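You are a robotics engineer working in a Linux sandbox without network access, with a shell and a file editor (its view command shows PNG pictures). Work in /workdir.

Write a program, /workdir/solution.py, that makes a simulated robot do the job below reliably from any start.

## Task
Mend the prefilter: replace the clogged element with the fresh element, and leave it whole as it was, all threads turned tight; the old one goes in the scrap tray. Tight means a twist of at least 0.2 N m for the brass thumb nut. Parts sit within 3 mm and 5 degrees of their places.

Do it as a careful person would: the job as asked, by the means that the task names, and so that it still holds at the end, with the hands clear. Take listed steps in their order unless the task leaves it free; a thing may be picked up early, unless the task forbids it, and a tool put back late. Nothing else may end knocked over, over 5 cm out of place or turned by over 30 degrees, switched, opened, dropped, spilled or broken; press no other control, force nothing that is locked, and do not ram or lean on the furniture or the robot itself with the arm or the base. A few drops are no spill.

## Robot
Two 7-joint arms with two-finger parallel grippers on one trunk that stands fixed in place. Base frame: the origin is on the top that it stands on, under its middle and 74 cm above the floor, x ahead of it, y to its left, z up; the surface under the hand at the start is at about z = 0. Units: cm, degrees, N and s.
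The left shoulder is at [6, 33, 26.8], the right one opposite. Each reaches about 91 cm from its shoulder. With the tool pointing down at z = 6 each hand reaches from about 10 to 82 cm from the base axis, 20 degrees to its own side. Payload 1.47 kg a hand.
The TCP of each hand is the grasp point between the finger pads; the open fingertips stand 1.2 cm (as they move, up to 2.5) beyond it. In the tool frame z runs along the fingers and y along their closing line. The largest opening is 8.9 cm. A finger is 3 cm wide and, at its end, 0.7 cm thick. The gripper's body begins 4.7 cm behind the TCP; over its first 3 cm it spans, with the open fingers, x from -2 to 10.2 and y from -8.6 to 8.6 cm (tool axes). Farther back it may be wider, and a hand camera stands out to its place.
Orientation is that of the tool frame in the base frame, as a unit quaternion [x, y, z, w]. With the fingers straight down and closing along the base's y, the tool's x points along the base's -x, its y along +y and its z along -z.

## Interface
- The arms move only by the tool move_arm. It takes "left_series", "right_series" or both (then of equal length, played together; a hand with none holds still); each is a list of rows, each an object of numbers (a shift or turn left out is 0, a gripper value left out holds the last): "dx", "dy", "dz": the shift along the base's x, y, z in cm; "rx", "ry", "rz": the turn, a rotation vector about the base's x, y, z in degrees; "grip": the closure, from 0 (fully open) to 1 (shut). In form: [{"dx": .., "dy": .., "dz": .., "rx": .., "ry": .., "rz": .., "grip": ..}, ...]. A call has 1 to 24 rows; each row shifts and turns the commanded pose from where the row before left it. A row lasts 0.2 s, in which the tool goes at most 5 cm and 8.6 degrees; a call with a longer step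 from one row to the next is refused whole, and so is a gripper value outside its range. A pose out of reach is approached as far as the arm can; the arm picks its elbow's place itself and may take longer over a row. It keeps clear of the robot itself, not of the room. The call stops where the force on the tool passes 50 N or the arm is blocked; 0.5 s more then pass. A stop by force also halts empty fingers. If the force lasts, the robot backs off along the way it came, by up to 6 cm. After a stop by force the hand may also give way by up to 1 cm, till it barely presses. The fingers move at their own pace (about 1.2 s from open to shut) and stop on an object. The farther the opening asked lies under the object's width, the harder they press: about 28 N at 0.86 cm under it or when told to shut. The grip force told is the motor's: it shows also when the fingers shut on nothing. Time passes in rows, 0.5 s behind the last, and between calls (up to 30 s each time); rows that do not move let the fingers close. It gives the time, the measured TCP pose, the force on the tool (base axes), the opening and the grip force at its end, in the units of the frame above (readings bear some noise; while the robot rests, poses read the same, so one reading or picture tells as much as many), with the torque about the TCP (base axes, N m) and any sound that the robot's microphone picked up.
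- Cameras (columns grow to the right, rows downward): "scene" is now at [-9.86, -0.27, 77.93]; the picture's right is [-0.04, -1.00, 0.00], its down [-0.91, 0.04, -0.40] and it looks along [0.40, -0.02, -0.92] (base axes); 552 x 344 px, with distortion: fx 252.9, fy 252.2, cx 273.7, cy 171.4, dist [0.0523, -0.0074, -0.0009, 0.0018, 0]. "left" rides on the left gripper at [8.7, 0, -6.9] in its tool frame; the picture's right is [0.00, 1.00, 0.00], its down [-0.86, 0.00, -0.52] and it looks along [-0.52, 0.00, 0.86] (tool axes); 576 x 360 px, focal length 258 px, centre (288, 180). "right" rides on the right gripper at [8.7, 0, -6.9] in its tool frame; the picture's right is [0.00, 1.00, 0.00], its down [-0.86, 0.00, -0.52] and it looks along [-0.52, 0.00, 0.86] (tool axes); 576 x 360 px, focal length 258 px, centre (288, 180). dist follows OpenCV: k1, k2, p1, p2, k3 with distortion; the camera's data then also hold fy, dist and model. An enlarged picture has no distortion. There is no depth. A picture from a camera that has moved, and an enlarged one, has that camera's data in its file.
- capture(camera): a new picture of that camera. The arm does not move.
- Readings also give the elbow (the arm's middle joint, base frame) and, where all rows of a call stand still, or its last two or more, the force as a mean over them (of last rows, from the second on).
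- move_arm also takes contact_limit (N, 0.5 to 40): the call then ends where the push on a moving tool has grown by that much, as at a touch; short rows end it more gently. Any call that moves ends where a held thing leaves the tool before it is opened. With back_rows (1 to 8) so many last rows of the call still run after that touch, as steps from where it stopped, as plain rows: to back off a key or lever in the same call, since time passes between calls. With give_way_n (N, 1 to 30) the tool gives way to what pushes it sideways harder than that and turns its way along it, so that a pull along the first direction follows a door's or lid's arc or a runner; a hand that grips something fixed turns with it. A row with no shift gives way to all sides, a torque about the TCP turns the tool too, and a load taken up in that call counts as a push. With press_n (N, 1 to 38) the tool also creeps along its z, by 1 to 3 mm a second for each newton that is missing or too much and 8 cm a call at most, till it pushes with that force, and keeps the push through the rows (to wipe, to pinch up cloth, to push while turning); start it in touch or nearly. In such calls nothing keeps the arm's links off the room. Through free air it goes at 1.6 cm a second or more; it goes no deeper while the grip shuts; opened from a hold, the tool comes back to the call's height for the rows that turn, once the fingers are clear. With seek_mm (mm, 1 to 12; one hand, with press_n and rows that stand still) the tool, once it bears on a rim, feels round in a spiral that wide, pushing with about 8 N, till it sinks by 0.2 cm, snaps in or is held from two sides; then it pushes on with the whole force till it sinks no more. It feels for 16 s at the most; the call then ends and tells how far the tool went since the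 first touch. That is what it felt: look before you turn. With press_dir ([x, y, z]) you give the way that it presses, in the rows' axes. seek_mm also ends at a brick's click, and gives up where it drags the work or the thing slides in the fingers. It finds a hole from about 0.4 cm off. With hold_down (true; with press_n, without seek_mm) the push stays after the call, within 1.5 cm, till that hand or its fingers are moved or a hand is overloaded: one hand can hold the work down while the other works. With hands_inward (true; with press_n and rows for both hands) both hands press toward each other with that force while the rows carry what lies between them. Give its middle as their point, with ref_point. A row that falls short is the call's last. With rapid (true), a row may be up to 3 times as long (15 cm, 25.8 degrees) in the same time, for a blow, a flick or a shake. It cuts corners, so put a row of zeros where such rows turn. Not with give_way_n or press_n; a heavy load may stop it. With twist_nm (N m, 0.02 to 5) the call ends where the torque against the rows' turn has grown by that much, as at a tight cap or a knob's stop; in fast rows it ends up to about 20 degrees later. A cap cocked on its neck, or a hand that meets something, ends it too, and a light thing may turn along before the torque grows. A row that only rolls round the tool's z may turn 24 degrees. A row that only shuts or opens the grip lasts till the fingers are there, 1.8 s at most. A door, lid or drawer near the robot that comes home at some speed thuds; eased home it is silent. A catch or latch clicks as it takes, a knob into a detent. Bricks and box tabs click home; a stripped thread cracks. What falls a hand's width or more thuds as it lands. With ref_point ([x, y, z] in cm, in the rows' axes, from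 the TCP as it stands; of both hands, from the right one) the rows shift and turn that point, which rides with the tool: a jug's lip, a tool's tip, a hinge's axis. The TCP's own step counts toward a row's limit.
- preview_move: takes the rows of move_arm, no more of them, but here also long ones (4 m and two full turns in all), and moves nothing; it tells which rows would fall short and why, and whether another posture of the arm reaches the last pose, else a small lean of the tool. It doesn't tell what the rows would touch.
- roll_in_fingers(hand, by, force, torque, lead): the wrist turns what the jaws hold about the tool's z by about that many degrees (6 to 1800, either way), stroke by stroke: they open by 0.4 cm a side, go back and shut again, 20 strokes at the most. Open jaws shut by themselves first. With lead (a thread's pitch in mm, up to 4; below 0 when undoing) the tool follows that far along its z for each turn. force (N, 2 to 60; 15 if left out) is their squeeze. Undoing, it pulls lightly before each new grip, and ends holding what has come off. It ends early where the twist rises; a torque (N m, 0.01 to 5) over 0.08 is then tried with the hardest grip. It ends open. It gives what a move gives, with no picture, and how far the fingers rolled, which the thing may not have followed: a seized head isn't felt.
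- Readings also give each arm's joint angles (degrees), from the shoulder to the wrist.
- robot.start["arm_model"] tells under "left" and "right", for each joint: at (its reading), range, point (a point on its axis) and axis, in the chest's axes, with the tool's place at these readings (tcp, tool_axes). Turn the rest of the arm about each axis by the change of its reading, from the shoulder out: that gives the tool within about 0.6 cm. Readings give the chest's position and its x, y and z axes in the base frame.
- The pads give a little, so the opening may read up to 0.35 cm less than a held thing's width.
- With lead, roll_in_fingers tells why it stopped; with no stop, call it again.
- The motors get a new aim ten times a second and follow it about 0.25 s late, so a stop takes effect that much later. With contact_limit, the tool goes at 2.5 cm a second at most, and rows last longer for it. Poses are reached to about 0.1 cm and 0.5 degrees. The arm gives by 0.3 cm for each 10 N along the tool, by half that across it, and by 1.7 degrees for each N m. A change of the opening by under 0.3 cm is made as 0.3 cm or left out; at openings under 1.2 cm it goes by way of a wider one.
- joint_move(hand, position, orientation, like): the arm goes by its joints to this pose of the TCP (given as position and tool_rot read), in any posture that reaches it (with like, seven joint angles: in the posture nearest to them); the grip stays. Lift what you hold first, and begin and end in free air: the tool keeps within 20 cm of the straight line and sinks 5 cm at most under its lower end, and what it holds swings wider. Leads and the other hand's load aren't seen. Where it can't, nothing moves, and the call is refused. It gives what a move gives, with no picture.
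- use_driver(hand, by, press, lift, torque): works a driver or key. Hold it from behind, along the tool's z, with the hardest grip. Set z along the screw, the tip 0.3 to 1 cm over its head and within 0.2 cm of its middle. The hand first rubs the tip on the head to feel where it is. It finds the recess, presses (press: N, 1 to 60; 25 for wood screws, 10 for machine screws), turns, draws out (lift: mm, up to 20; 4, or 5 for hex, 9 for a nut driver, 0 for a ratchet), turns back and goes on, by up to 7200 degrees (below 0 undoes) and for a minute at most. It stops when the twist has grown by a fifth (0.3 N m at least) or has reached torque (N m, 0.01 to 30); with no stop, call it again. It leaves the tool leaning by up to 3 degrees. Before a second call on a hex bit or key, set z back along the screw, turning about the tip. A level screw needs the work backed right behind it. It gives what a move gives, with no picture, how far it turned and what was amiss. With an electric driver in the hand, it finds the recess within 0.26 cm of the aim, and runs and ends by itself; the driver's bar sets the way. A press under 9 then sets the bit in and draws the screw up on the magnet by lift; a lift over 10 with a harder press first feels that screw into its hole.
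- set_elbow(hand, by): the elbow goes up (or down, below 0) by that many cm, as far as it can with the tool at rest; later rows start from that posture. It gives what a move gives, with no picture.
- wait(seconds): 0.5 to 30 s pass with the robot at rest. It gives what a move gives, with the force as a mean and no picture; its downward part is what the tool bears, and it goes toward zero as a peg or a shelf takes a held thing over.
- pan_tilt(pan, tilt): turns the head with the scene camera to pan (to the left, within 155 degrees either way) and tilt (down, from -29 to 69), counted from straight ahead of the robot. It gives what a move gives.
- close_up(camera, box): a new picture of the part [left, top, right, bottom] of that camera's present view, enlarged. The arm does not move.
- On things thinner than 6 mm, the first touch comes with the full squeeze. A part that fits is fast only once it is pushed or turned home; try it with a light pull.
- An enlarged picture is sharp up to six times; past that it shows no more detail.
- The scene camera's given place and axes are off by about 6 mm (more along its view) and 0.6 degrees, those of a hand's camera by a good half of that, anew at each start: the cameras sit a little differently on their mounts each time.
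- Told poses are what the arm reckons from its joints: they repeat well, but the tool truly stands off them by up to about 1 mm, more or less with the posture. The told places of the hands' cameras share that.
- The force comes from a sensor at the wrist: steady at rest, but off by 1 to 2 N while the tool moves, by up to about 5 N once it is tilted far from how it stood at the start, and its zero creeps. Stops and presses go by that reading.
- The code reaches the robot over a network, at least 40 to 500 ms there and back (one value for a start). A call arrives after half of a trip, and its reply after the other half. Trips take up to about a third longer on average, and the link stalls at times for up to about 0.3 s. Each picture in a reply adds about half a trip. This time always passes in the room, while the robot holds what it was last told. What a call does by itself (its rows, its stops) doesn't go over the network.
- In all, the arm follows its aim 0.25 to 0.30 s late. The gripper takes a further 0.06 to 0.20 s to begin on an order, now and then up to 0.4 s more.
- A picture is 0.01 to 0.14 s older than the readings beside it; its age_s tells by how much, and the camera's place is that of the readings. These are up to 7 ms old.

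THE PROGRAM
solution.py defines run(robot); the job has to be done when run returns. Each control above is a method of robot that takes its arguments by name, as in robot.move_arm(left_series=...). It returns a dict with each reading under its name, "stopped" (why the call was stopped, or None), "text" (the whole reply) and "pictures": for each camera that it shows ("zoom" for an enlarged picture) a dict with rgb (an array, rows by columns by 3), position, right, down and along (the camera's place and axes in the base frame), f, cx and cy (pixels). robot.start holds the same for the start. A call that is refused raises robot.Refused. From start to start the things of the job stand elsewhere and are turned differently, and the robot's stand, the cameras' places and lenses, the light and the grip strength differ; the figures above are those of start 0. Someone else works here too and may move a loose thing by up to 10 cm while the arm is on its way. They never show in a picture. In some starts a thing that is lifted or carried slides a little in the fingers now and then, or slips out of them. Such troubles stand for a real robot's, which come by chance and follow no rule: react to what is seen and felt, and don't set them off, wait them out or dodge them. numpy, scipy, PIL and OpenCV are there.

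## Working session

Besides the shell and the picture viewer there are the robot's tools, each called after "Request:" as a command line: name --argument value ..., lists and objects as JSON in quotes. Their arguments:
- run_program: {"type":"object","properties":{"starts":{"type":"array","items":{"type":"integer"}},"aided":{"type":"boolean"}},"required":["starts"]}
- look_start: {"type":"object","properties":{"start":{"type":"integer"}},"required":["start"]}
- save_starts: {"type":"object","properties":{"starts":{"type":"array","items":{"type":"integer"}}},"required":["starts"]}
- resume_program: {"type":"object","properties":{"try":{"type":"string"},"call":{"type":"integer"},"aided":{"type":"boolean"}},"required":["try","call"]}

Start 0 reads:
time: 0.0
left_position: [38.66, 25.44, 31.26]
left_tool_rot: [0.001, 1.0, 0.0, 0.0]
left_wrist_force: [-0.2, 0.0, 0.0]
left_ft_torque: [0.0, -0.03, 0.0]
left_gripper_width: 8.88
left_finger_force: 0.1
left_joint angles: [67.9, -39.9, -39.6, 128.2, -24.3, 85.0, -142.4]
left_elbow: [3.2, 48.8, 51.89]
right_position: [31.89, -2.49, 37.53]
right_tool_rot: [0.0, 1.0, 0.0, 0.0]
right_wrist_force: [0.1, -0.1, -0.1]
right_ft_torque: [0.02, 0.02, 0.0]
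right_gripper_width: 8.88
right_finger_force: 0.0
right_joint angles: [70.4, -15.3, -17.4, 107.8, -4.6, 86.8, -126.1]
right_elbow: [6.5, -36.21, 56.41]
chest position: [0.0, 0.0, 26.81]
chest axes: [[1.0, -0.0002, 0.0], [0.0002, 1.0, 0.0], [0.0, 0.0, 1.0]]
head pan, tilt: [-2.5, 66.3]
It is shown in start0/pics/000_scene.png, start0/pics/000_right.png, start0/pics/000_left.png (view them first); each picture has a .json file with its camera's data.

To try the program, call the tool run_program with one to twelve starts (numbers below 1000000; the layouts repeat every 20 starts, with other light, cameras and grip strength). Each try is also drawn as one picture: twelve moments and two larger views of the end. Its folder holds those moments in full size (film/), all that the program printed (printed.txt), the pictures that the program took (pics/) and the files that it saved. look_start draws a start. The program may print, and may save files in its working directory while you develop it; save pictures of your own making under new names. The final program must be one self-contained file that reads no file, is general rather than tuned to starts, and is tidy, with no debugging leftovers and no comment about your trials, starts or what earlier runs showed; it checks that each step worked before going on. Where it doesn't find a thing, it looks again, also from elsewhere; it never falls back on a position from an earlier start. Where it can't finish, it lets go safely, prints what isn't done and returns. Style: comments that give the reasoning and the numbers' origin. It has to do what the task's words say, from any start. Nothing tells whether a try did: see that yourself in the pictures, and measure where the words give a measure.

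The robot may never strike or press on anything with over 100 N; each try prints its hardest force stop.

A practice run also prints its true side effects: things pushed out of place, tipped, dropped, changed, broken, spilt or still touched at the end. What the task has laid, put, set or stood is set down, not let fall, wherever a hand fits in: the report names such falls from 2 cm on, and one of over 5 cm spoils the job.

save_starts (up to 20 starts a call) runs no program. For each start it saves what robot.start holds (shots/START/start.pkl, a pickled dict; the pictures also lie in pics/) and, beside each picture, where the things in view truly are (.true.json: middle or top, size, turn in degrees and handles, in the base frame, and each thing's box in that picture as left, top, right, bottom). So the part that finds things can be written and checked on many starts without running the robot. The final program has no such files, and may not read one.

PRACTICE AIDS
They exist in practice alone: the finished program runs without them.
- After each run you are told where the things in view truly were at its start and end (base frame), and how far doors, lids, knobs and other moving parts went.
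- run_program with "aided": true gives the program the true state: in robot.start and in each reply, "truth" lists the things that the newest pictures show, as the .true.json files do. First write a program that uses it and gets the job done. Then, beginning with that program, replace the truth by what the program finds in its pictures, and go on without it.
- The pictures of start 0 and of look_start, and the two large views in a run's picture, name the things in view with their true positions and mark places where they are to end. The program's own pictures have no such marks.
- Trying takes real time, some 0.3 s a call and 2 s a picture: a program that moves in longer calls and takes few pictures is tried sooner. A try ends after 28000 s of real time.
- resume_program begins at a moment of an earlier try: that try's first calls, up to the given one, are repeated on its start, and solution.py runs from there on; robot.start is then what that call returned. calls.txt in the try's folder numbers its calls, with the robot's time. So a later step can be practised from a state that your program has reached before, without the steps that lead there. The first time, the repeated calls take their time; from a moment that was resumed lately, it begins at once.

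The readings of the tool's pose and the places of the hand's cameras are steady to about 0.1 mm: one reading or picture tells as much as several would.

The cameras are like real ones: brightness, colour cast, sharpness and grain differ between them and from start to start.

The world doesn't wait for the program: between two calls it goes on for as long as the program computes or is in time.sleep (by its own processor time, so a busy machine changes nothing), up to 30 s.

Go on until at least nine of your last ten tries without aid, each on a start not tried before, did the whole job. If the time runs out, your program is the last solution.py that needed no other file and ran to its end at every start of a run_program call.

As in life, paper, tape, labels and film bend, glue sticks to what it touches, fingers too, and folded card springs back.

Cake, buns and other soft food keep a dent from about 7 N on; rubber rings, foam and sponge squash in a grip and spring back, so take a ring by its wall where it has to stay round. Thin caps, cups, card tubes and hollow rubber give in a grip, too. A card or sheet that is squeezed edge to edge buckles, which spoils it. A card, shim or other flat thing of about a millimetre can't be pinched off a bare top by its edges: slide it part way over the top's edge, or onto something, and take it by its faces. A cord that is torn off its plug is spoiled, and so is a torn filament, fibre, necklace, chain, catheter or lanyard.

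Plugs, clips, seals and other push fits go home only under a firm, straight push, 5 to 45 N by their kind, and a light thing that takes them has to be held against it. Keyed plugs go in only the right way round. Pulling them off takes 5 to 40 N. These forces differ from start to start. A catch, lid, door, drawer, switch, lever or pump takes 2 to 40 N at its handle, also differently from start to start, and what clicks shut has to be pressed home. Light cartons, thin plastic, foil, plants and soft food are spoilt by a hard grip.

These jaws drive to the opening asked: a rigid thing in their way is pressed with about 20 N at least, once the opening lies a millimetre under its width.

```bash
cd /workdir; ls -laR . | head -50; cat start0/pics/*.json
```

```text
.:
total 16
drwxr-xr-x  4 agent agent 4096 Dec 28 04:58 .
drwxr-xr-x 22 root  root  4096 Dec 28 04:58 ..
drwxr-xr-x  2 agent agent 4096 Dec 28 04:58 pics
drwxr-xr-x  3 agent agent 4096 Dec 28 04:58 start0

./pics:
total 8
drwxr-xr-x 2 agent agent 4096 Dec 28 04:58 .
drwxr-xr-x 4 agent agent 4096 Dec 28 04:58 ..

./start0:
total 12
drwxr-xr-x 3 agent agent 4096 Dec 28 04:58 .
drwxr-xr-x 4 agent agent 4096 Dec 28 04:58 ..
drwxr-xr-x 2 agent agent 4096 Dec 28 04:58 pics

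./start0/pics:
total 788
drwxr-xr-x 2 agent agent   4096 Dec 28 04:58 .
drwxr-xr-x 3 agent agent   4096 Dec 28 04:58 ..
-rw-r--r-- 1 agent agent    192 Jan  1  1970 000_left.json
-rw-r--r-- 1 agent agent 257537 Jan  1  1970 000_left.png
-rw-r--r-- 1 agent agent    192 Jan  1  1970 000_right.json
-rw-r--r-- 1 agent agent 293051 Jan  1  1970 000_right.png
-rw-r--r-- 1 agent agent    274 Jan  1  1970 000_scene.json
-rw-r--r-- 1 agent agent 232461 Jan  1  1970 000_scene.png
{"position": [30.09, 25.39, 38.2], "right": [-0.0001, 1.0, 0.0006], "down": [0.8555, -0.0002, 0.5176], "along": [0.5176, 0.0006, -0.8555], "f": 258.4, "cx": 288.0, "cy": 180.0, "age_s": 0.027}{"position": [23.28, -2.67, 44.42], "right": [-0.0012, 1.0, 0.0003], "down": [0.8553, 0.0008, 0.5182], "along": [0.5182, 0.0008, -0.8553], "f": 258.4, "cx": 288.0, "cy": 180.0, "age_s": 0.032}{"position": [-9.86, -0.27, 77.93], "right": [-0.0441, -0.999, 0.0], "down": [-0.9149, 0.0404, -0.4017], "along": [0.4013, -0.0177, -0.9158], "f": 252.9, "cx": 273.7, "cy": 171.4, "fy": 252.2, "dist": [0.0523, -0.0074, -0.0009, 0.0018, 0], "model": "radial", "age_s": 0.043}
```

View /workdir/start0/pics/000_scene.png

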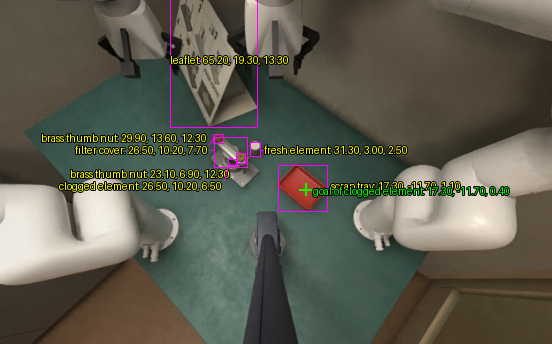

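View /workdir/start0/pics/000_right.png

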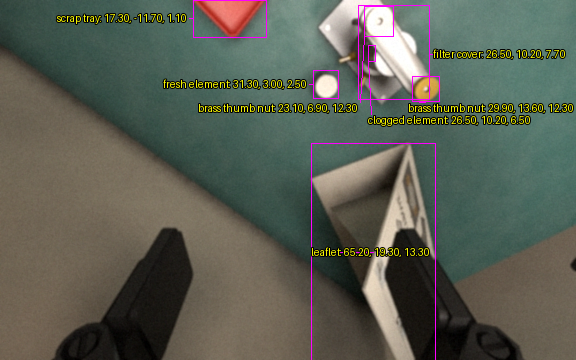

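View /workdir/start0/pics/000_left.png

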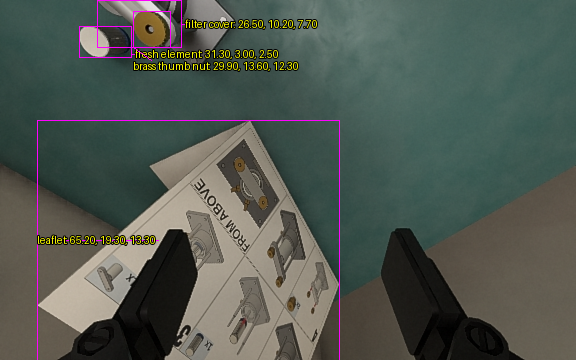

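Request:
save_starts --starts '[0,1,2,3,4,5,6,7,8,9,10,11,12,13,14,15,16,17,18,19]'

```text
shots/0: start.pkl, pics/000_scene.true.json, pics/000_right.true.json, pics/000_left.true.json
shots/1: start.pkl, pics/000_scene.true.json, pics/000_right.true.json, pics/000_left.true.json
shots/2: start.pkl, pics/000_scene.true.json, pics/000_right.true.json, pics/000_left.true.json
shots/3: start.pkl, pics/000_scene.true.json, pics/000_right.true.json, pics/000_left.true.json
shots/4: start.pkl, pics/000_scene.true.json, pics/000_right.true.json, pics/000_left.true.json
shots/5: start.pkl, pics/000_scene.true.json, pics/000_right.true.json, pics/000_left.true.json
shots/6: start.pkl, pics/000_scene.true.json, pics/000_right.true.json, pics/000_left.true.json
shots/7: start.pkl, pics/000_scene.true.json, pics/000_right.true.json, pics/000_left.true.json
shots/8: start.pkl, pics/000_scene.true.json, pics/000_right.true.json, pics/000_left.true.json
shots/9: start.pkl, pics/000_scene.true.json, pics/000_right.true.json, pics/000_left.true.json
shots/10: start.pkl, pics/000_scene.true.json, pics/000_right.true.json, pics/000_left.true.json
shots/11: start.pkl, pics/000_scene.true.json, pics/000_right.true.json, pics/000_left.true.json
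shots/12: start.pkl, pics/000_scene.true.json, pics/000_right.true.json, pics/000_left.true.json
shots/13: start.pkl, pics/000_scene.true.json, pics/000_right.true.json, pics/000_left.true.json
shots/14: start.pkl, pics/000_scene.true.json, pics/000_right.true.json, pics/000_left.true.json
shots/15: start.pkl, pics/000_scene.true.json, pics/000_right.true.json, pics/000_left.true.json
shots/16: start.pkl, pics/000_scene.true.json, pics/000_right.true.json, pics/000_left.true.json
shots/17: start.pkl, pics/000_scene.true.json, pics/000_right.true.json, pics/000_left.true.json
shots/18: start.pkl, pics/000_scene.true.json, pics/000_right.true.json, pics/000_left.true.json
shots/19: start.pkl, pics/000_scene.true.json, pics/000_right.true.json, pics/000_left.true.json
```

Request:
look_start --start 1

```text
time: 0.0
left_position: [43.41, 47.19, 30.17]
left_tool_rot: [-0.001, 1.0, 0.002, -0.001]
left_wrist_force: [0.0, 0.0, -0.1]
left_ft_torque: [0.0, 0.0, 0.0]
left_gripper_width: 8.88
left_finger_force: 0.0
left_joint angles: [-53.8, -17.8, 28.8, 120.5, 8.5, 75.3, 151.7]
left_elbow: [5.41, 27.79, 56.1]
right_position: [39.01, -3.06, 32.73]
right_tool_rot: [0.0, 1.0, -0.001, 0.0]
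right_wrist_force: [-0.1, 0.0, 0.0]
right_ft_torque: [0.0, -0.01, 0.0]
right_gripper_width: 8.88
right_finger_force: 0.1
right_joint angles: [38.1, -6.5, 3.9, 107.8, 0.4, 78.8, -138.1]
right_elbow: [7.2, -31.63, 56.49]
chest position: [-0.02, 0.02, 26.8]
chest axes: [[1.0, -0.0002, 0.0], [0.0002, 1.0, 0.0], [0.0, 0.0, 1.0]]
head pan, tilt: [10.3, 65.9]
pictures: runs/002_start1/pics/000_scene.png, runs/002_start1/pics/000_right.png, runs/002_start1/pics/000_left.png
```

```bash
cd /workdir; cat shots/0/pics/000_scene.true.json; echo; python3 -c "
import pickle
d=pickle.load(open('shots/0/start.pkl','rb'))
for k,v in d.items():
    if k=='pictures':
        for c,p in v.items(): print(c,{a:(b.shape if hasattr(b,'shape') else b) for a,b in p.items()})
    else: print(k,':',v)
"; nproc; free -g; python3 -V; pip list 2>/dev/null
```

```text
{"time_s": 0.0, "things": [{"name": "fresh element", "centre": [31.3, 3.0, 2.5], "size": [3.2, 3.2, 5.0], "yaw": 113.0, "tilt": 0, "foot_top_z": [0.0, 5.0], "box": [250, 142, 260, 156]}, {"name": "filter cover", "centre": [26.5, 10.2, 7.7], "size": [12.8, 4.8, 7.4], "yaw": -135.0, "tilt": 0, "foot_top_z": [4.0, 11.4], "box": [214, 137, 247, 167]}, {"name": "brass thumb nut", "centre": [29.9, 13.6, 12.3], "size": [2.6, 2.6, 1.8], "yaw": -135.0, "tilt": 0, "foot_top_z": [11.4, 13.2], "box": [213, 134, 223, 143]}, {"name": "brass thumb nut", "centre": [23.1, 6.9, 12.3], "size": [2.6, 2.6, 1.8], "yaw": -135.0, "tilt": 0, "foot_top_z": [11.4, 13.2], "box": [236, 153, 245, 163]}, {"name": "clogged element", "centre": [26.5, 10.2, 6.5], "size": [3.2, 3.2, 5.0], "yaw": -135.0, "tilt": 0, "foot_top_z": [4.0, 9.0], "box": [228, 159, 237, 165]}, {"name": "scrap", "top": [17.3, -11.7, 0.4], "size": [12.4, 9.4], "yaw": -135.0}, {"name": "leaflet", "centre":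 [65.2, 19.3, 13.3], "size": [42.0, 19.3, 26.5], "yaw": -156.0, "tilt": 0, "foot_top_z": [0.0, 26.5], "box": [170, -3, 257, 127]}, {"name": "scrap tray", "centre": [17.3, -11.7, 1.1], "size": [13.0, 10.0, 2.2], "yaw": -135.0, "tilt": 0, "foot_top_z": [0.0, 2.2], "box": [278, 165, 327, 211]}]}
stopped : None
text : time: 0.0
left_position: [38.66, 25.44, 31.26]
left_tool_rot: [0.001, 1.0, 0.0, 0.0]
left_wrist_force: [-0.2, 0.0, 0.0]
left_ft_torque: [0.0, -0.03, 0.0]
left_gripper_width: 8.88
left_finger_force: 0.1
left_joint angles: [67.9, -39.9, -39.6, 128.2, -24.3, 85.0, -142.4]
left_elbow: [3.2, 48.8, 51.89]
right_position: [31.89, -2.49, 37.53]
right_tool_rot: [0.0, 1.0, 0.0, 0.0]
right_wrist_force: [0.1, -0.1, -0.1]
right_ft_torque: [0.02, 0.02, 0.0]
right_gripper_width: 8.88
right_finger_force: 0.0
right_joint angles: [70.4, -15.3, -17.4, 107.8, -4.6, 86.8, -126.1]
right_elbow: [6.5, -36.21, 56.41]
chest position: [0.0, 0.0, 26.81]
chest axes: [[1.0, -0.0002, 0.0], [0.0002, 1.0, 0.0], [0.0, 0.0, 1.0]]
head pan, tilt: [-2.5, 66.3]
time : 0.0
left_position : [38.66, 25.44, 31.26]
left_tool_rot : [0.001, 1.0, 0.0, 0.0]
left_wrist_force : [-0.2, 0.0, 0.0]
left_ft_torque : [0.0, -0.03, 0.0]
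left_gripper_width : 8.88
left_finger_force : 0.1
left_joint angles : [67.9, -39.9, -39.6, 128.2, -24.3, 85.0, -142.4]
left_elbow : [3.2, 48.8, 51.89]
right_position : [31.89, -2.49, 37.53]
right_tool_rot : [0.0, 1.0, 0.0, 0.0]
right_wrist_force : [0.1, -0.1, -0.1]
right_ft_torque : [0.02, 0.02, 0.0]
right_gripper_width : 8.88
right_finger_force : 0.0
right_joint angles : [70.4, -15.3, -17.4, 107.8, -4.6, 86.8, -126.1]
right_elbow : [6.5, -36.21, 56.41]
chest position : [0.0, 0.0, 26.81]
chest axes : [[1.0, -0.0002, 0.0], [0.0002, 1.0, 0.0], [0.0, 0.0, 1.0]]
head pan, tilt : [-2.5, 66.3]
scene {'position': (3,), 'right': (3,), 'down': (3,), 'along': (3,), 'f': 252.9, 'cx': 273.7, 'cy': 171.4, 'fy': 252.2, 'dist': (5,), 'model': 'radial', 'age_s': 0.043, 'rgb': (344, 552, 3)}
right {'position': (3,), 'right': (3,), 'down': (3,), 'along': (3,), 'f': 258.4, 'cx': 288.0, 'cy': 180.0, 'age_s': 0.032, 'rgb': (360, 576, 3)}
left {'position': (3,), 'right': (3,), 'down': (3,), 'along': (3,), 'f': 258.4, 'cx': 288.0, 'cy': 180.0, 'age_s': 0.027, 'rgb': (360, 576, 3)}
arm_model : {'left': {'at': [67.87, -39.87, -39.64, 128.22, -24.25, 85.01, -142.4], 'range': [[-175.0, 175.0], [-116.0, 118.0], [-175.0, 175.0], [-3.0, 181.0], [-175.0, 175.0], [-95.0, 178.0], [-175.0, 175.0]], 'point': [[6.0, 33.0, 0.0], [6.0, 33.0, 0.0], [-1.08, 50.4, 22.49], [3.19, 48.79, 25.08], [32.64, 30.08, 29.14], [32.64, 30.08, 29.14], [38.65, 25.44, 19.44]], 'axis': [[0.0, 0.0, -1.0], [0.9263, 0.3767, 0.0], [0.2415, -0.5938, -0.7675], [0.5289, 0.7437, -0.409], [-0.7886, 0.6087, 0.087], [0.611, 0.7916, 0.0003], [-0.0001, -0.0002, 1.0]], 'slides': [False, False, False, False, False, False, False], 'tcp': [38.66, 25.44, 4.46], 'tool_axes': [[-1.0, 0.0011, -0.0001], [0.0011, 1.0, 0.0002], [0.0001, 0.0002, -1.0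]]}, 'right': {'at': [70.44, -15.27, -17.37, 107.79, -4.55, 86.8, -126.11], 'range': [[-175.0, 175.0], [-116.0, 118.0], [-175.0, 175.0], [-3.0, 181.0], [-175.0, 175.0], [-95.0, 178.0], [-175.0, 175.0]], 'point': [[6.0, -33.0, 0.0], [6.0, -33.0, 0.0], [3.42, -40.27, 28.27], [6.51, -36.24, 29.59], [27.41, -8.63, 35.4], [27.41, -8.63, 35.4], [31.89, -2.49, 25.71]], 'axis': [[0.0, 0.0, 1.0], [-0.9423, 0.3348, 0.0], [-0.0882, -0.2482, 0.9647], [-0.8028, 0.591, 0.0787], [0.5884, 0.8067, -0.0555], [-0.8079, 0.5893, -0.0006], [0.0007, 0.0, -1.0]], 'slides': [False, False, False, False, False, False, False], 'tcp': [31.9, -2.49, 10.73], 'tool_axes': [[-1.0, -0.0001, -0.0007], [-0.0001, 1.0, 0.0], [0.0007, 0.0, -1.0]]}}
2
               total        used        free      shared  buff/cache   available
Mem:               3           0           3           0           0           3
Swap:              0           0           0
Python 3.13.15
```

```bash
cd /workdir; python3 -c "
import json,pickle
for s in range(20):
    d=pickle.load(open(f'shots/{s}/start.pkl','rb'))
    print(s, d['left_position'], d['right_position'], d.get('head pan, tilt'))
    t=json.load(open(f'shots/{s}/pics/000_scene.true.json'))
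    print('   ',str(t)[:50]) if 0 else None
    for o in (t if isinstance(t,list) else t.get('things',[])): print('    ',{k:v for k,v in o.items() if k!='box'})
" | head -70
```

```text
0 [38.66, 25.44, 31.26] [31.89, -2.49, 37.53] [-2.5, 66.3]
     {'name': 'fresh element', 'centre': [31.3, 3.0, 2.5], 'size': [3.2, 3.2, 5.0], 'yaw': 113.0, 'tilt': 0, 'foot_top_z': [0.0, 5.0]}
     {'name': 'filter cover', 'centre': [26.5, 10.2, 7.7], 'size': [12.8, 4.8, 7.4], 'yaw': -135.0, 'tilt': 0, 'foot_top_z': [4.0, 11.4]}
     {'name': 'brass thumb nut', 'centre': [29.9, 13.6, 12.3], 'size': [2.6, 2.6, 1.8], 'yaw': -135.0, 'tilt': 0, 'foot_top_z': [11.4, 13.2]}
     {'name': 'brass thumb nut', 'centre': [23.1, 6.9, 12.3], 'size': [2.6, 2.6, 1.8], 'yaw': -135.0, 'tilt': 0, 'foot_top_z': [11.4, 13.2]}
     {'name': 'clogged element', 'centre': [26.5, 10.2, 6.5], 'size': [3.2, 3.2, 5.0], 'yaw': -135.0, 'tilt': 0, 'foot_top_z': [4.0, 9.0]}
     {'name': 'scrap', 'top': [17.3, -11.7, 0.4], 'size': [12.4, 9.4], 'yaw': -135.0}
     {'name': 'leaflet', 'centre': [65.2, 19.3, 13.3], 'size': [42.0, 19.3, 26.5], 'yaw': -156.0, 'tilt': 0, 'foot_top_z': [0.0, 26.5]}
     {'name': 'scrap tray', 'centre': [17.3, -11.7, 1.1], 'size': [13.0, 10.0, 2.2], 'yaw': -135.0, 'tilt': 0, 'foot_top_z': [0.0, 2.2]}
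1 [43.41, 47.19, 30.17] [39.01, -3.06, 32.73] [10.3, 65.9]
     {'name': 'fresh element', 'centre': [19.2, 19.4, 2.5], 'size': [3.2, 3.2, 5.0], 'yaw': 123.0, 'tilt': 0, 'foot_top_z': [0.0, 5.0]}
     {'name': 'filter cover', 'centre': [26.5, 10.2, 7.7], 'size': [12.8, 4.8, 7.4], 'yaw': -135.0, 'tilt': 0, 'foot_top_z': [4.0, 11.4]}
     {'name': 'brass thumb nut', 'centre': [29.9, 13.6, 12.3], 'size': [2.6, 2.6, 1.8], 'yaw': -135.0, 'tilt': 0, 'foot_top_z': [11.4, 13.2]}
     {'name': 'brass thumb nut', 'centre': [23.1, 6.9, 12.3], 'size': [2.6, 2.6, 1.8], 'yaw': -135.0, 'tilt': 0, 'foot_top_z': [11.4, 13.2]}
     {'name': 'clogged element', 'centre': [26.5, 10.2, 6.5], 'size': [3.2, 3.2, 5.0], 'yaw': -135.0, 'tilt': 0, 'foot_top_z': [4.0, 9.0]}
     {'name': 'scrap', 'top': [17.3, -11.7, 0.4], 'size': [12.4, 9.4], 'yaw': -135.0}
     {'name': 'scrap tray', 'centre': [17.3, -11.7, 1.1], 'size': [13.0, 10.0, 2.2], 'yaw': -135.0, 'tilt': 0, 'foot_top_z': [0.0, 2.2]}
     {'name': 'leaflet', 'centre': [66.2, 17.5, 13.3], 'size': [42.0, 19.3, 26.5], 'yaw': -120.0, 'tilt': 0, 'foot_top_z': [0.0, 26.5]}
2 [38.38, 25.99, 33.43] [46.15, -2.63, 37.78] [-6.0, 66.6]
     {'name': 'fresh element', 'centre': [17.3, 5.1, 2.5], 'size': [3.2, 3.2, 5.0], 'yaw': 15.0, 'tilt': 0, 'foot_top_z': [0.0, 5.0]}
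     {'name': 'filter cover', 'centre': [26.5, 10.2, 7.7], 'size': [12.8, 4.8, 7.4], 'yaw': -135.0, 'tilt': 0, 'foot_top_z': [4.0, 11.4]}
     {'name': 'brass thumb nut', 'centre': [29.9, 13.6, 12.3], 'size': [2.6, 2.6, 1.8], 'yaw': -135.0, 'tilt': 0, 'foot_top_z': [11.4, 13.2]}
     {'name': 'brass thumb nut', 'centre': [23.1, 6.9, 12.3], 'size': [2.6, 2.6, 1.8], 'yaw': -135.0, 'tilt': 0, 'foot_top_z': [11.4, 13.2]}
     {'name': 'clogged element', 'centre': [26.5, 10.2, 6.5], 'size': [3.2, 3.2, 5.0], 'yaw': -135.0, 'tilt': 0, 'foot_top_z': [4.0, 9.0]}
     {'name': 'scrap', 'top': [17.3, -11.7, 0.4], 'size': [12.4, 9.4], 'yaw': -135.0}
     {'name': 'leaflet', 'centre': [56.8, 7.0, 13.3], 'size': [42.0, 19.3, 26.5], 'yaw': -145.0, 'tilt': 0, 'foot_top_z': [0.0, 26.5]}
3 [33.28, 20.69, 39.3] [38.26, -8.26, 34.43] [-15.6, 67.5]
     {'name': 'fresh element', 'centre': [32.2, 0.4, 2.5], 'size': [3.2, 3.2, 5.0], 'yaw': -172.0, 'tilt': 0, 'foot_top_z': [0.0, 5.0]}
     {'name': 'filter cover', 'centre': [26.5, 10.2, 7.7], 'size': [12.8, 4.8, 7.4], 'yaw': -135.0, 'tilt': 0, 'foot_top_z': [4.0, 11.4]}
     {'name': 'brass thumb nut', 'centre': [29.9, 13.6, 12.3], 'size': [2.6, 2.6, 1.8], 'yaw': -135.0, 'tilt': 0, 'foot_top_z': [11.4, 13.2]}
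     {'name': 'brass thumb nut', 'centre': [23.1, 6.9, 12.3], 'size': [2.6, 2.6, 1.8], 'yaw': -135.0, 'tilt': 0, 'foot_top_z': [11.4, 13.2]}
     {'name': 'clogged element', 'centre': [26.5, 10.2, 6.5], 'size': [3.2, 3.2, 5.0], 'yaw': -135.0, 'tilt': 0, 'foot_top_z': [4.0, 9.0]}
     {'name': 'scrap', 'top': [17.3, -11.7, 0.4], 'size': [12.4, 9.4], 'yaw': -135.0}
     {'name': 'leaflet', 'centre': [55.4, 2.8, 13.3], 'size': [42.0, 19.3, 26.5], 'yaw': -135.0, 'tilt': 0, 'foot_top_z': [0.0, 26.5]}
     {'name': 'scrap tray', 'centre': [17.3, -11.7, 1.1], 'size': [13.0, 10.0, 2.2], 'yaw': -135.0, 'tilt': 0, 'foot_top_z': [0.0, 2.2]}
4 [33.48, 20.28, 38.48] [38.27, -8.25, 35.9] [-4.3, 64.4]
     {'name': 'fresh element', 'centre': [17.1, 0.8, 2.5], 'size': [3.2, 3.2, 5.0], 'yaw': 151.0, 'tilt': 0, 'foot_top_z': [0.0, 5.0]}
     {'name': 'filter cover', 'centre': [26.5, 10.2, 7.7], 'size': [12.8, 4.8, 7.4], 'yaw': -135.0, 'tilt': 0, 'foot_top_z': [4.0, 11.4]}
     {'name': 'brass thumb nut', 'centre': [29.9, 13.6, 12.3], 'size': [2.6, 2.6, 1.8], 'yaw': -135.0, 'tilt': 0, 'foot_top_z': [11.4, 13.2]}
     {'name': 'brass thumb nut', 'centre': [23.1, 6.9, 12.3], 'size': [2.6, 2.6, 1.8], 'yaw': -135.0, 'tilt': 0, 'foot_top_z': [11.4, 13.2]}
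     {'name': 'clogged element', 'centre': [26.5, 10.2, 6.5], 'size': [3.2, 3.2, 5.0], 'yaw': -135.0, 'tilt': 0, 'foot_top_z': [4.0, 9.0]}
     {'name': 'scrap', 'top': [17.3, -11.7, 0.4], 'size': [12.4, 9.4], 'yaw': -135.0}
     {'name': 'leaflet', 'centre': [61.3, 20.1, 13.3], 'size': [42.0, 19.3, 26.5], 'yaw': -121.0, 'tilt': 0, 'foot_top_z': [0.0, 26.5]}
     {'name': 'scrap tray', 'centre': [17.3, -11.7, 1.1], 'size': [13.0, 10.0, 2.2], 'yaw': -135.0, 'tilt': 0, 'foot_top_z': [0.0, 2.2]}
5 [32.99, 37.16, 37.24] [49.68, 0.44, 29.71] [10.5, 62.4]
     {'name': 'fresh element', 'centre': [35.4, 1.6, 2.5], 'size': [3.2, 3.2, 5.0], 'yaw': 132.0, 'tilt': 0, 'foot_top_z': [0.0, 5.0]}
     {'name': 'filter cover', 'centre': [33.6, 17.3, 7.7], 'size': [12.8, 4.8, 7.4], 'yaw': -135.0, 'tilt': 0, 'foot_top_z': [4.0, 11.4]}
     {'name': 'brass thumb nut', 'centre': [37.0, 20.7, 12.3], 'size': [2.6, 2.6, 1.8], 'yaw': -135.0, 'tilt': 0, 'foot_top_z': [11.4, 13.2]}
     {'name': 'brass thumb nut', 'centre': [30.2, 13.9, 12.3], 'size': [2.6, 2.6, 1.8], 'yaw': -135.0, 'tilt': 0, 'foot_top_z': [11.4, 13.2]}
     {'name': 'clogged element', 'centre': [33.6, 17.3, 6.5], 'size': [3.2, 3.2, 5.0], 'yaw': -135.0, 'tilt': 0, 'foot_top_z': [4.0, 9.0]}
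     {'name': 'scrap', 'top': [24.4, -4.6, 0.4], 'size': [12.4, 9.4], 'yaw': -135.0}
     {'name': 'leaflet', 'centre': [59.5, 5.9, 13.3], 'size': [42.0, 19.3, 26.5], 'yaw': -134.0, 'tilt': 0, 'foot_top_z': [0.0, 26.5]}
     {'name': 'scrap tray', 'centre': [24.4, -4.6, 1.1], 'size': [13.0, 10.0, 2.2], 'yaw': -135.0, 'tilt': 0, 'foot_top_z': [0.0, 2.2]}
6 [33.14, 20.87, 39.95] [31.73, -4.38, 38.35] [-2.9, 68.3]
     {'name': 'fresh element', 'centre': [33.3, 12.9, 2.5], 'size': [3.2, 3.2, 5.0], 'yaw': -24.0, 'tilt': 0, 'foot_top_z': [0.0, 5.0]}
     {'name': 'filter cover', 'centre': [23.0, 6.7, 7.7], 'size': [12.8, 4.8, 7.4], 'yaw': -135.0, 'tilt': 0, 'foot_top_z': [4.0, 11.4]}
     {'name': 'brass thumb nut', 'centre': [26.4, 10.1, 12.3], 'size': [2.6, 2.6, 1.8], 'yaw': -135.0, 'tilt': 0, 'foot_top_z': [11.4, 13.2]}
     {'name': 'brass thumb nut', 'centre': [19.6, 3.3, 12.3], 'size': [2.6, 2.6, 1.8], 'yaw': -135.0, 'tilt': 0, 'foot_top_z': [11.4, 13.2]}
     {'name': 'clogged element', 'centre': [23.0, 6.7, 6.5], 'size': [3.2, 3.2, 5.0], 'yaw': -135.0, 'tilt': 0, 'foot_top_z': [4.0, 9.0]}
     {'name': 'scrap', 'top': [13.4, -10.5, 0.4], 'size': [12.4, 9.4], 'yaw': -148.0}
     {'name': 'scrap tray', 'centre': [13.4, -10.5, 1.1], 'size': [13.0, 10.0, 2.2], 'yaw': -148.0, 'tilt': 0, 'foot_top_z': [0.0, 2.2]}
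     {'name': 'leaflet', 'centre': [60.8, 10.7, 13.3], 'size': [42.0, 19.3, 26.5], 'yaw': -126.0, 'tilt': 0, 'foot_top_z': [0.0, 26.5]}
7 [39.62, 34.55, 31.69] [46.28, 1.04, 29.5] [-2.9, 67.3]
     {'name': 'fresh element', 'centre': [16.4, 9.5, 2.5], 'size': [3.2, 3.2, 5.0], 'yaw': 180.0, 'tilt': 0, 'foot_top_z': [0.0, 5.0]}
     {'name': 'filter cover', 'centre': [26.5, 10.2, 7.7], 'size': [12.8, 4.8, 7.4], 'yaw': -135.0, 'tilt': 0, 'foot_top_z': [4.0, 11.4]}
     {'name': 'brass thumb nut', 'centre': [29.9, 13.6, 12.3], 'size': [2.6, 2.6, 1.8], 'yaw': -135.0, 'tilt': 0, 'foot_top_z': [11.4, 13.2]}
     {'name': 'brass thumb nut', 'centre': [23.1, 6.9, 12.3], 'size': [2.6, 2.6, 1.8], 'yaw': -135.0, 'tilt': 0, 'foot_top_z': [11.4, 13.2]}
     {'name': 'clogged element', 'centre': [26.5, 10.2, 6.5], 'size': [3.2, 3.2, 5.0], 'yaw': -135.0, 'tilt': 0, 'foot_top_z': [4.0, 9.0]}
     {'name': 'scrap', 'top': [15.9, -4.9, 0.4], 'size': [12.4, 9.4], 'yaw': -132.0}
     {'name': 'leaflet', 'centre': [58.0, 6.0, 13.3], 'size': [42.0, 19.3, 26.5], 'yaw': -138.0, 'tilt': 0, 'foot_top_z': [0.0, 26.5]}Exception ignored on flushing sys.stdout:
BrokenPipeError: [Errno 32] Broken pipe
```

```bash
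cd /workdir; cat > tab.py <<'E'
import json,pickle,glob,sys
for s in (map(int,sys.argv[1:]) if len(sys.argv)>1 else range(20)):
    d=pickle.load(open(f'shots/{s}/start.pkl','rb'))
    T={}
    for c in ('scene','left','right'):
        for o in json.load(open(f'shots/{s}/pics/000_{c}.true.json'))['things']:
            T[o['name']]=o
    def f(n):
        o=T.get(n)
        return f"{n[:6]} {o['centre'][:2]} y{o['yaw']}" if o else n+' -'
    print(s,'L',d['left_position'],'R',d['right_position'],'|',*[f(n) for n in ('filter cover','fresh element','scrap tray','leaflet')], set(T)-{'filter cover','fresh element','scrap tray','leaflet','scrap','brass thumb nut','clogged element'})
E
python3 tab.py
python3 -c "
from PIL import Image
W=Image.new('RGB',(552*4,344*5))
for s in range(20): W.paste(Image.open(f'shots/{s}/pics/000_scene.png'),(552*(s%4),344*(s//4)))
W.save('pics/m_scene.png')
"; python3 -c "import cv2,scipy,numpy;print(cv2.__version__,scipy.__version__,numpy.__version__)"; python3 -c "import torch" ; python3 -c "import matplotlib"; which gcc g++
```

```text
0 L [38.66, 25.44, 31.26] R [31.89, -2.49, 37.53] | filter [26.5, 10.2] y-135.0 fresh  [31.3, 3.0] y113.0 scrap  [17.3, -11.7] y-135.0 leafle [65.2, 19.3] y-156.0 set()
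1 L [43.41, 47.19, 30.17] R [39.01, -3.06, 32.73] | filter [26.5, 10.2] y-135.0 fresh  [19.2, 19.4] y123.0 scrap  [17.3, -11.7] y-135.0 leafle [66.2, 17.5] y-120.0 set()
2 L [38.38, 25.99, 33.43] R [46.15, -2.63, 37.78] | filter [26.5, 10.2] y-135.0 fresh  [17.3, 5.1] y15.0 scrap tray - leafle [56.8, 7.0] y-145.0 set()
3 L [33.28, 20.69, 39.3] R [38.26, -8.26, 34.43] | filter [26.5, 10.2] y-135.0 fresh  [32.2, 0.4] y-172.0 scrap  [17.3, -11.7] y-135.0 leafle [55.4, 2.8] y-135.0 set()
4 L [33.48, 20.28, 38.48] R [38.27, -8.25, 35.9] | filter [26.5, 10.2] y-135.0 fresh  [17.1, 0.8] y151.0 scrap  [17.3, -11.7] y-135.0 leafle [61.3, 20.1] y-121.0 set()
5 L [32.99, 37.16, 37.24] R [49.68, 0.44, 29.71] | filter [33.6, 17.3] y-135.0 fresh  [35.4, 1.6] y132.0 scrap  [24.4, -4.6] y-135.0 leafle [59.5, 5.9] y-134.0 set()
6 L [33.14, 20.87, 39.95] R [31.73, -4.38, 38.35] | filter [23.0, 6.7] y-135.0 fresh  [33.3, 12.9] y-24.0 scrap  [13.4, -10.5] y-148.0 leafle [60.8, 10.7] y-126.0 set()
7 L [39.62, 34.55, 31.69] R [46.28, 1.04, 29.5] | filter [26.5, 10.2] y-135.0 fresh  [16.4, 9.5] y180.0 scrap  [15.9, -4.9] y-132.0 leafle [58.0, 6.0] y-138.0 set()
8 L [35.37, 29.85, 34.9] R [49.61, -6.71, 35.77] | filter [30.1, 13.8] y-135.0 fresh  [31.4, -1.1] y-61.0 scrap tray - leafle [60.7, 11.5] y-144.0 set()
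9 L [39.53, 24.02, 32.44] R [37.56, -11.16, 37.31] | filter [26.5, 10.2] y-135.0 fresh  [27.4, -4.0] y-52.0 scrap  [17.3, -11.7] y-135.0 leafle [64.6, 17.2] y-125.0 set()
10 L [40.88, 49.71, 38.84] R [46.22, -1.65, 34.87] | filter [33.6, 17.3] y-135.0 fresh  [11.3, 10.2] y146.0 scrap  [24.4, -4.6] y-135.0 leafle [56.4, 13.6] y-149.0 set()
11 L [32.05, 22.61, 37.42] R [38.84, -4.74, 33.43] | filter [26.5, 10.2] y-135.0 fresh  [14.8, 10.8] y179.0 scrap  [17.3, -11.7] y-135.0 leafle [50.9, 6.6] y-127.0 set()
12 L [37.3, 27.37, 31.79] R [38.88, -4.49, 31.93] | filter [26.5, 10.3] y-135.0 fresh  [12.1, 1.3] y31.0 scrap  [17.3, -11.7] y-135.0 leafle [51.0, 1.1] y-138.0 set()
13 L [36.25, 36.37, 33.73] R [38.79, -5.24, 34.83] | filter [26.5, 10.2] y-135.0 fresh  [37.7, 16.0] y89.0 scrap  [21.1, -6.0] y110.0 leafle [65.3, 15.3] y-139.0 set()
14 L [39.62, 29.54, 34.5] R [39.03, -3.04, 30.85] | filter [26.5, 10.2] y-135.0 fresh  [13.0, 13.1] y52.0 scrap  [17.3, -11.7] y-135.0 leafle [64.6, 16.9] y-123.0 set()
15 L [39.45, 24.23, 40.22] R [46.05, -4.79, 34.56] | filter [23.0, 6.7] y-135.0 fresh  [19.3, 12.0] y-70.0 scrap tray - leafle [49.8, 6.3] y-130.0 set()
16 L [36.9, 27.93, 36.75] R [37.97, -9.6, 34.08] | filter [23.0, 6.7] y-135.0 fresh  [32.7, 2.3] y-5.0 scrap  [12.7, -6.8] y-43.0 leafle [57.1, 4.5] y-139.0 set()
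17 L [41.29, 39.61, 33.28] R [46.21, -2.55, 38.42] | filter [26.5, 10.2] y-135.0 fresh  [19.1, 15.4] y-136.0 scrap tray - leafle [59.7, 10.3] y-139.0 set()
18 L [33.64, 20.03, 36.02] R [31.86, -3.38, 39.93] | filter [26.5, 10.2] y-135.0 fresh  [30.4, -3.7] y-151.0 scrap  [17.3, -11.7] y-135.0 leafle [60.9, 18.6] y-123.0 set()
19 L [34.74, 30.56, 38.76] R [39.06, -2.25, 40.15] | filter [30.1, 13.8] y-135.0 fresh  [27.4, 19.3] y139.0 scrap  [20.9, -8.1] y-135.0 leaflet - set()
4.12.0 1.16.1 2.3.5Traceback (most recent call last):
  File "<string>", line 1, in <module>
    import torch
ModuleNotFoundError: No module named 'torch'
Traceback (most recent call last):
  File "<string>", line 1, in <module>
    import matplotlib
ModuleNotFoundError: No module named 'matplotlib'
which: no gcc in (/usr/local/sbin:/usr/local/bin:/usr/sbin:/usr/bin:/sbin:/bin)
which: no g++ in (/usr/local/sbin:/usr/local/bin:/usr/sbin:/usr/bin:/sbin:/bin)
```

View /workdir/pics/m_scene.png

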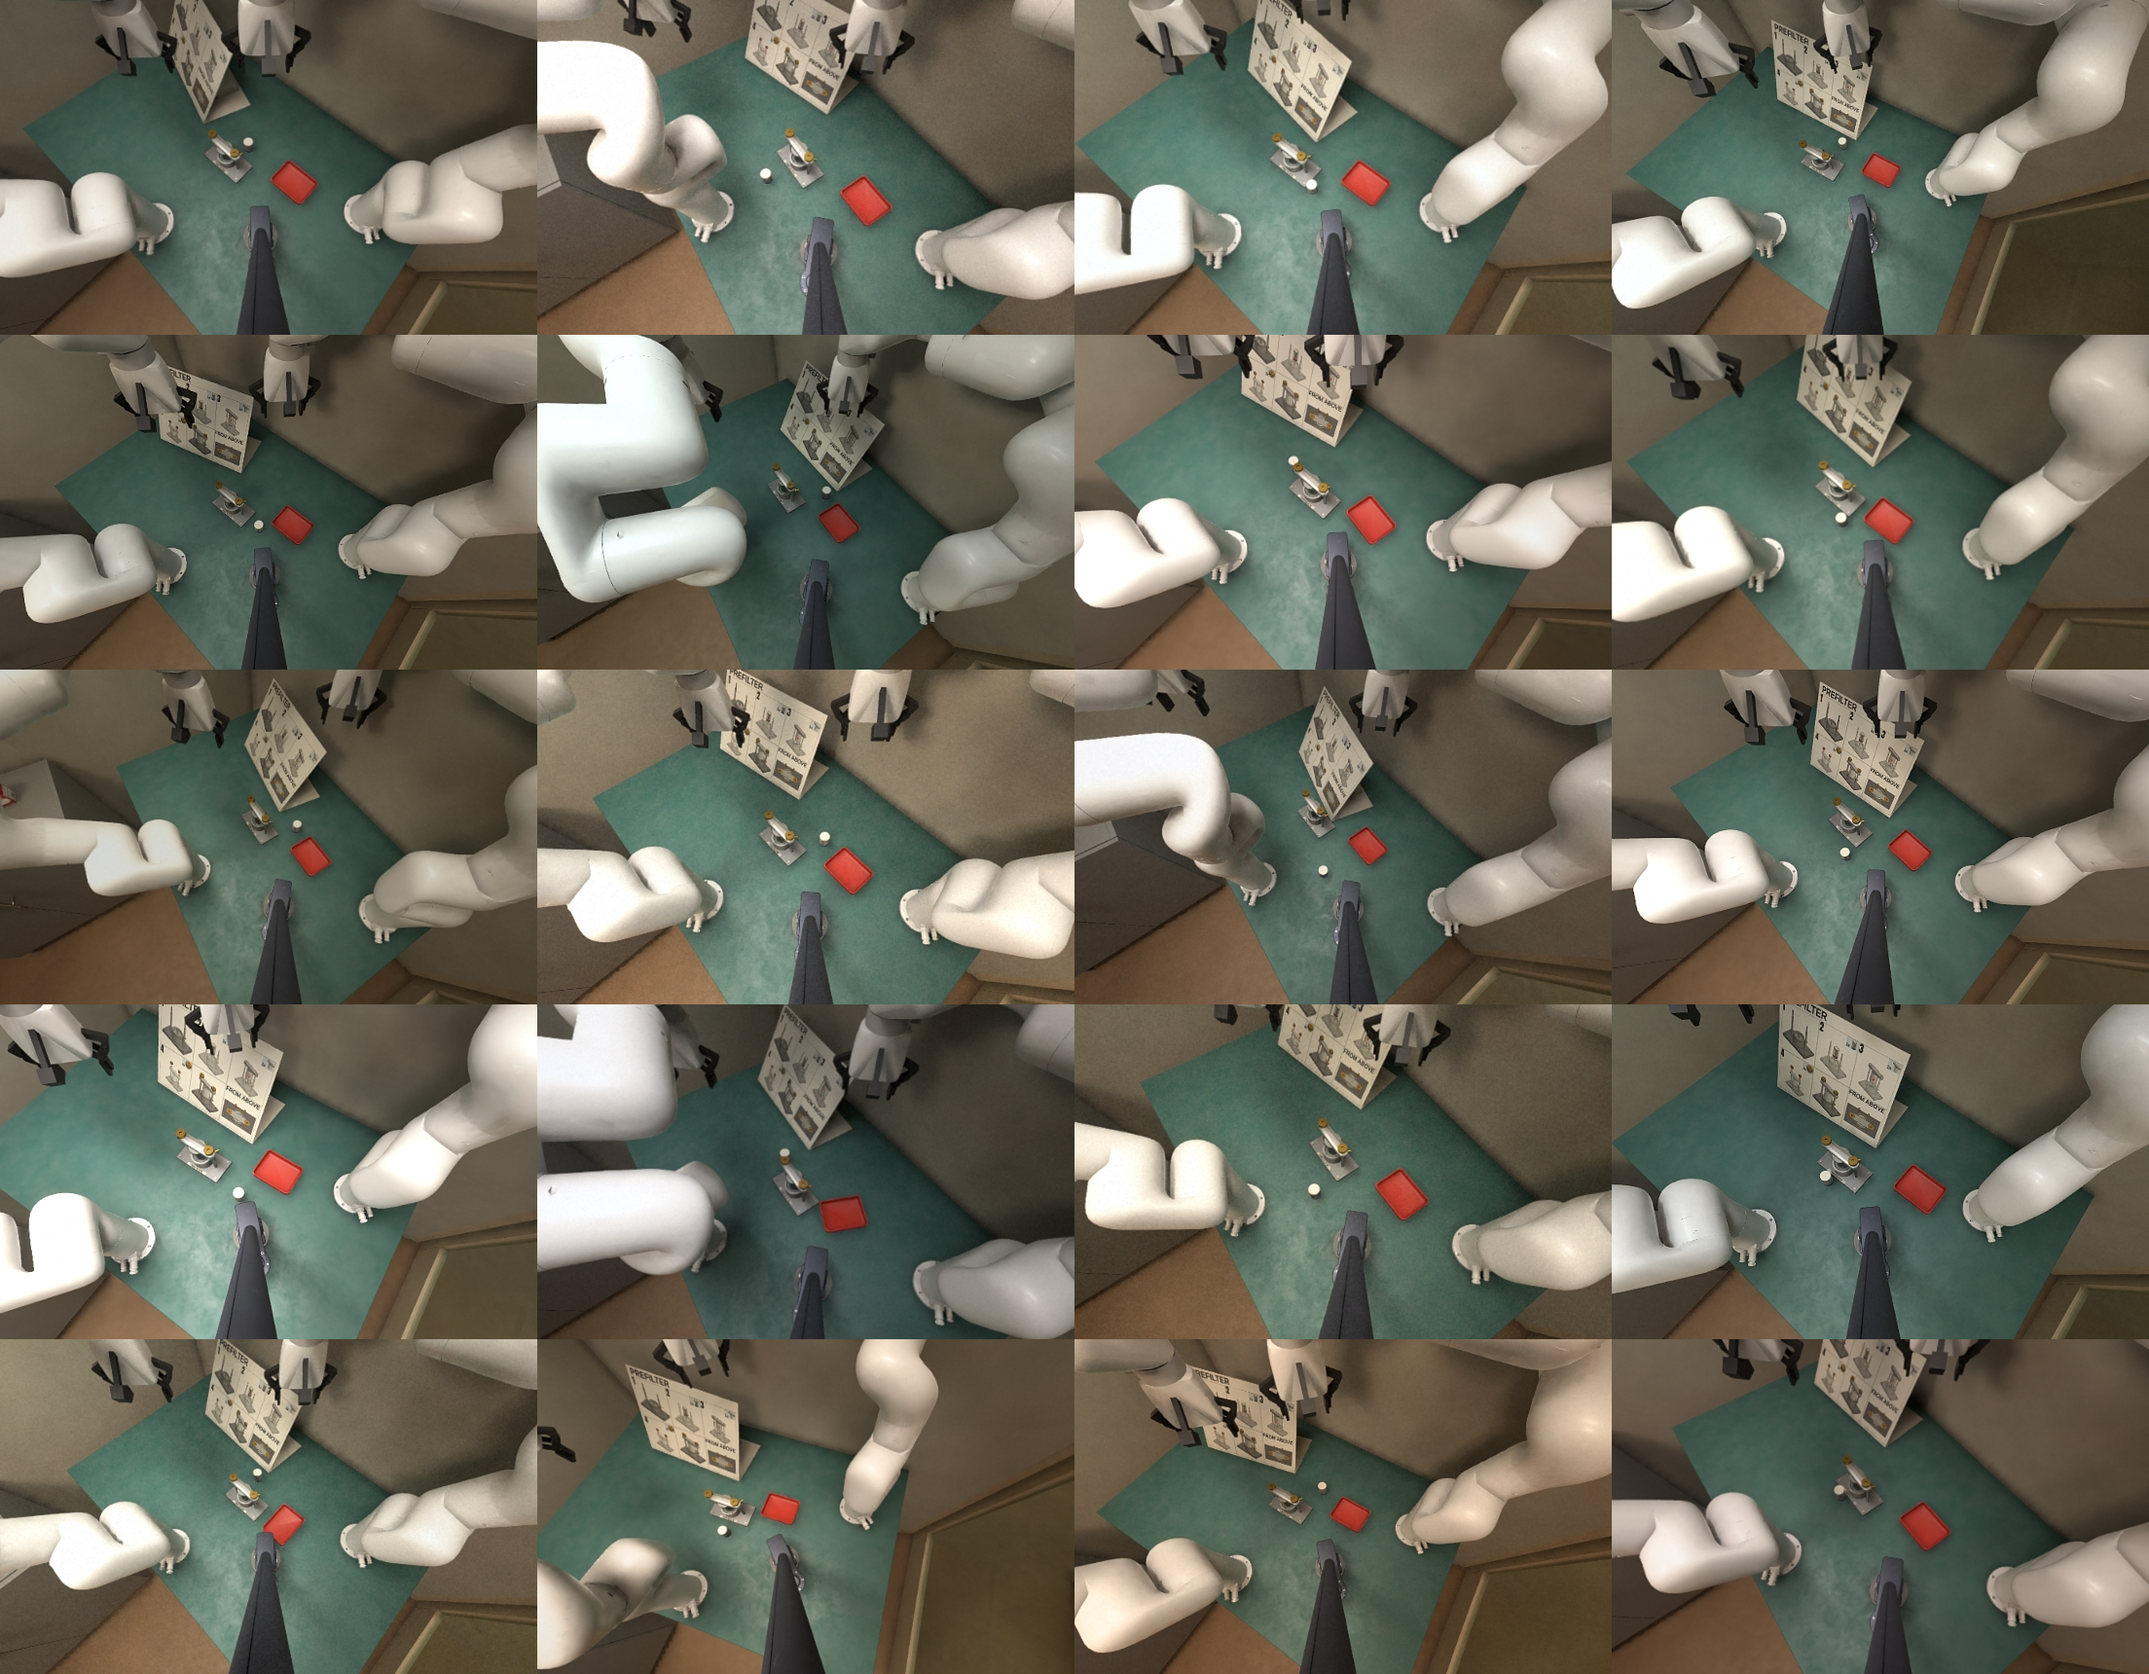

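```bash
cd /workdir; cat > solution.py <<'E'
import numpy as np
from PIL import Image
def px(p,P):
    d=np.array(P,float)-p['position']
    z=d@p['along']
    return p['cx']+p['f']*(d@p['right'])/z, p['cy']+p['f']*(d@p['down'])/z
def run(robot):
    s=robot.start
    p=s['pictures']['scene']
    u,v=px(p,[26.5,10.2,6])
    r=robot.close_up(camera='scene',box=[int(u-46),int(v-29),int(u+46),int(v+29)])
    print(r['text']); print({k:v for k,v in r['pictures']['zoom'].items() if k!='rgb'}, r['pictures']['zoom']['rgb'].shape)
    r=robot.move_arm(left_series=[{'dz':3,'dy':4,'dx':-2}]*5,right_series=[{'dz':3,'dy':-4,'dx':-2}]*5)
    print(r['text']); print(r.keys(), r['pictures'].keys())
    r=robot.pan_tilt(pan=0,tilt=50)
    print(r['text'])
    r=robot.capture(camera='scene')
    p=r['pictures']['scene']
    u,v=px(p,[48,1,13])
    r=robot.close_up(camera='scene',box=[int(u-100),int(v-70),int(u+100),int(v+70)])
    for du in (-45,0,45):
        for dv in (-30,0,30):
            r=robot.close_up(camera='scene',box=[int(u+du-40),int(v+dv-25),int(u+du+40),int(v+dv+25)])
E
```

```text
(no output)
```

Request:
run_program --starts '[12]' --aided true

```text
start 12: the program crashed; ended at 0 s after 2 calls; force stops 0; side effects: none; picture: runs/003_start12/film.png
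truly, at the start (base frame, cm): fresh element middle [12.1, 1.3, 2.5], turned 31.0 degrees; filter cover middle [26.5, 10.3, 7.7], turned -135.0 degrees; brass thumb nut middle [29.9, 13.6, 12.3], turned -135.0 degrees; brass thumb nut middle [23.1, 6.9, 12.3], turned -135.0 degrees; clogged element middle [26.5, 10.3, 6.5], turned -135.0 degrees; scrap top [17.3, -11.7, 0.4], turned -135.0 degrees; leaflet middle [51.0, 1.1, 13.3], turned -138.0 degrees; scrap tray middle [17.3, -11.7, 1.1], turned -135.0 degrees
truly, at the end (base frame, cm): fresh element middle [12.1, 1.3, 2.5], turned 31.0 degrees; filter cover middle [26.5, 10.3, 7.7], turned -135.0 degrees; brass thumb nut middle [29.9, 13.6, 12.3], turned -135.0 degrees; brass thumb nut middle [23.1, 6.9, 12.3], turned -135.0 degrees; clogged element middle [26.5, 10.3, 6.5], turned -135.0 degrees; scrap top [17.3, -11.7, 0.4], turned -135.0 degrees; leaflet middle [51.0, 1.1, 13.3], turned -138.0 degrees; scrap tray middle [17.3, -11.7, 1.1], turned -135.0 degrees
5.97 times; it has an f, cx and cy of its own
{'position': array([-10.37,  -1.16,  77.63]), 'right': array([-0.2006, -0.9797,  0.    ]), 'down': array([-0.9157,  0.1874, -0.3556]), 'along': array([ 0.3483, -0.0713, -0.9347]), 'f': 1606.4, 'cx': 653.9, 'cy': 300.9, 'age_s': 0.045} (347, 552, 3)
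Traceback (most recent call last):
  File "solution.py", line 13, in run
    r=robot.move_arm(left_series=[{'dz':3,'dy':4,'dx':-2}]*5,right_series=[{'dz':3,'dy':-4,'dx':-2}]*5)
Refused: row 1 steps farther than a row can; nothing moved
```

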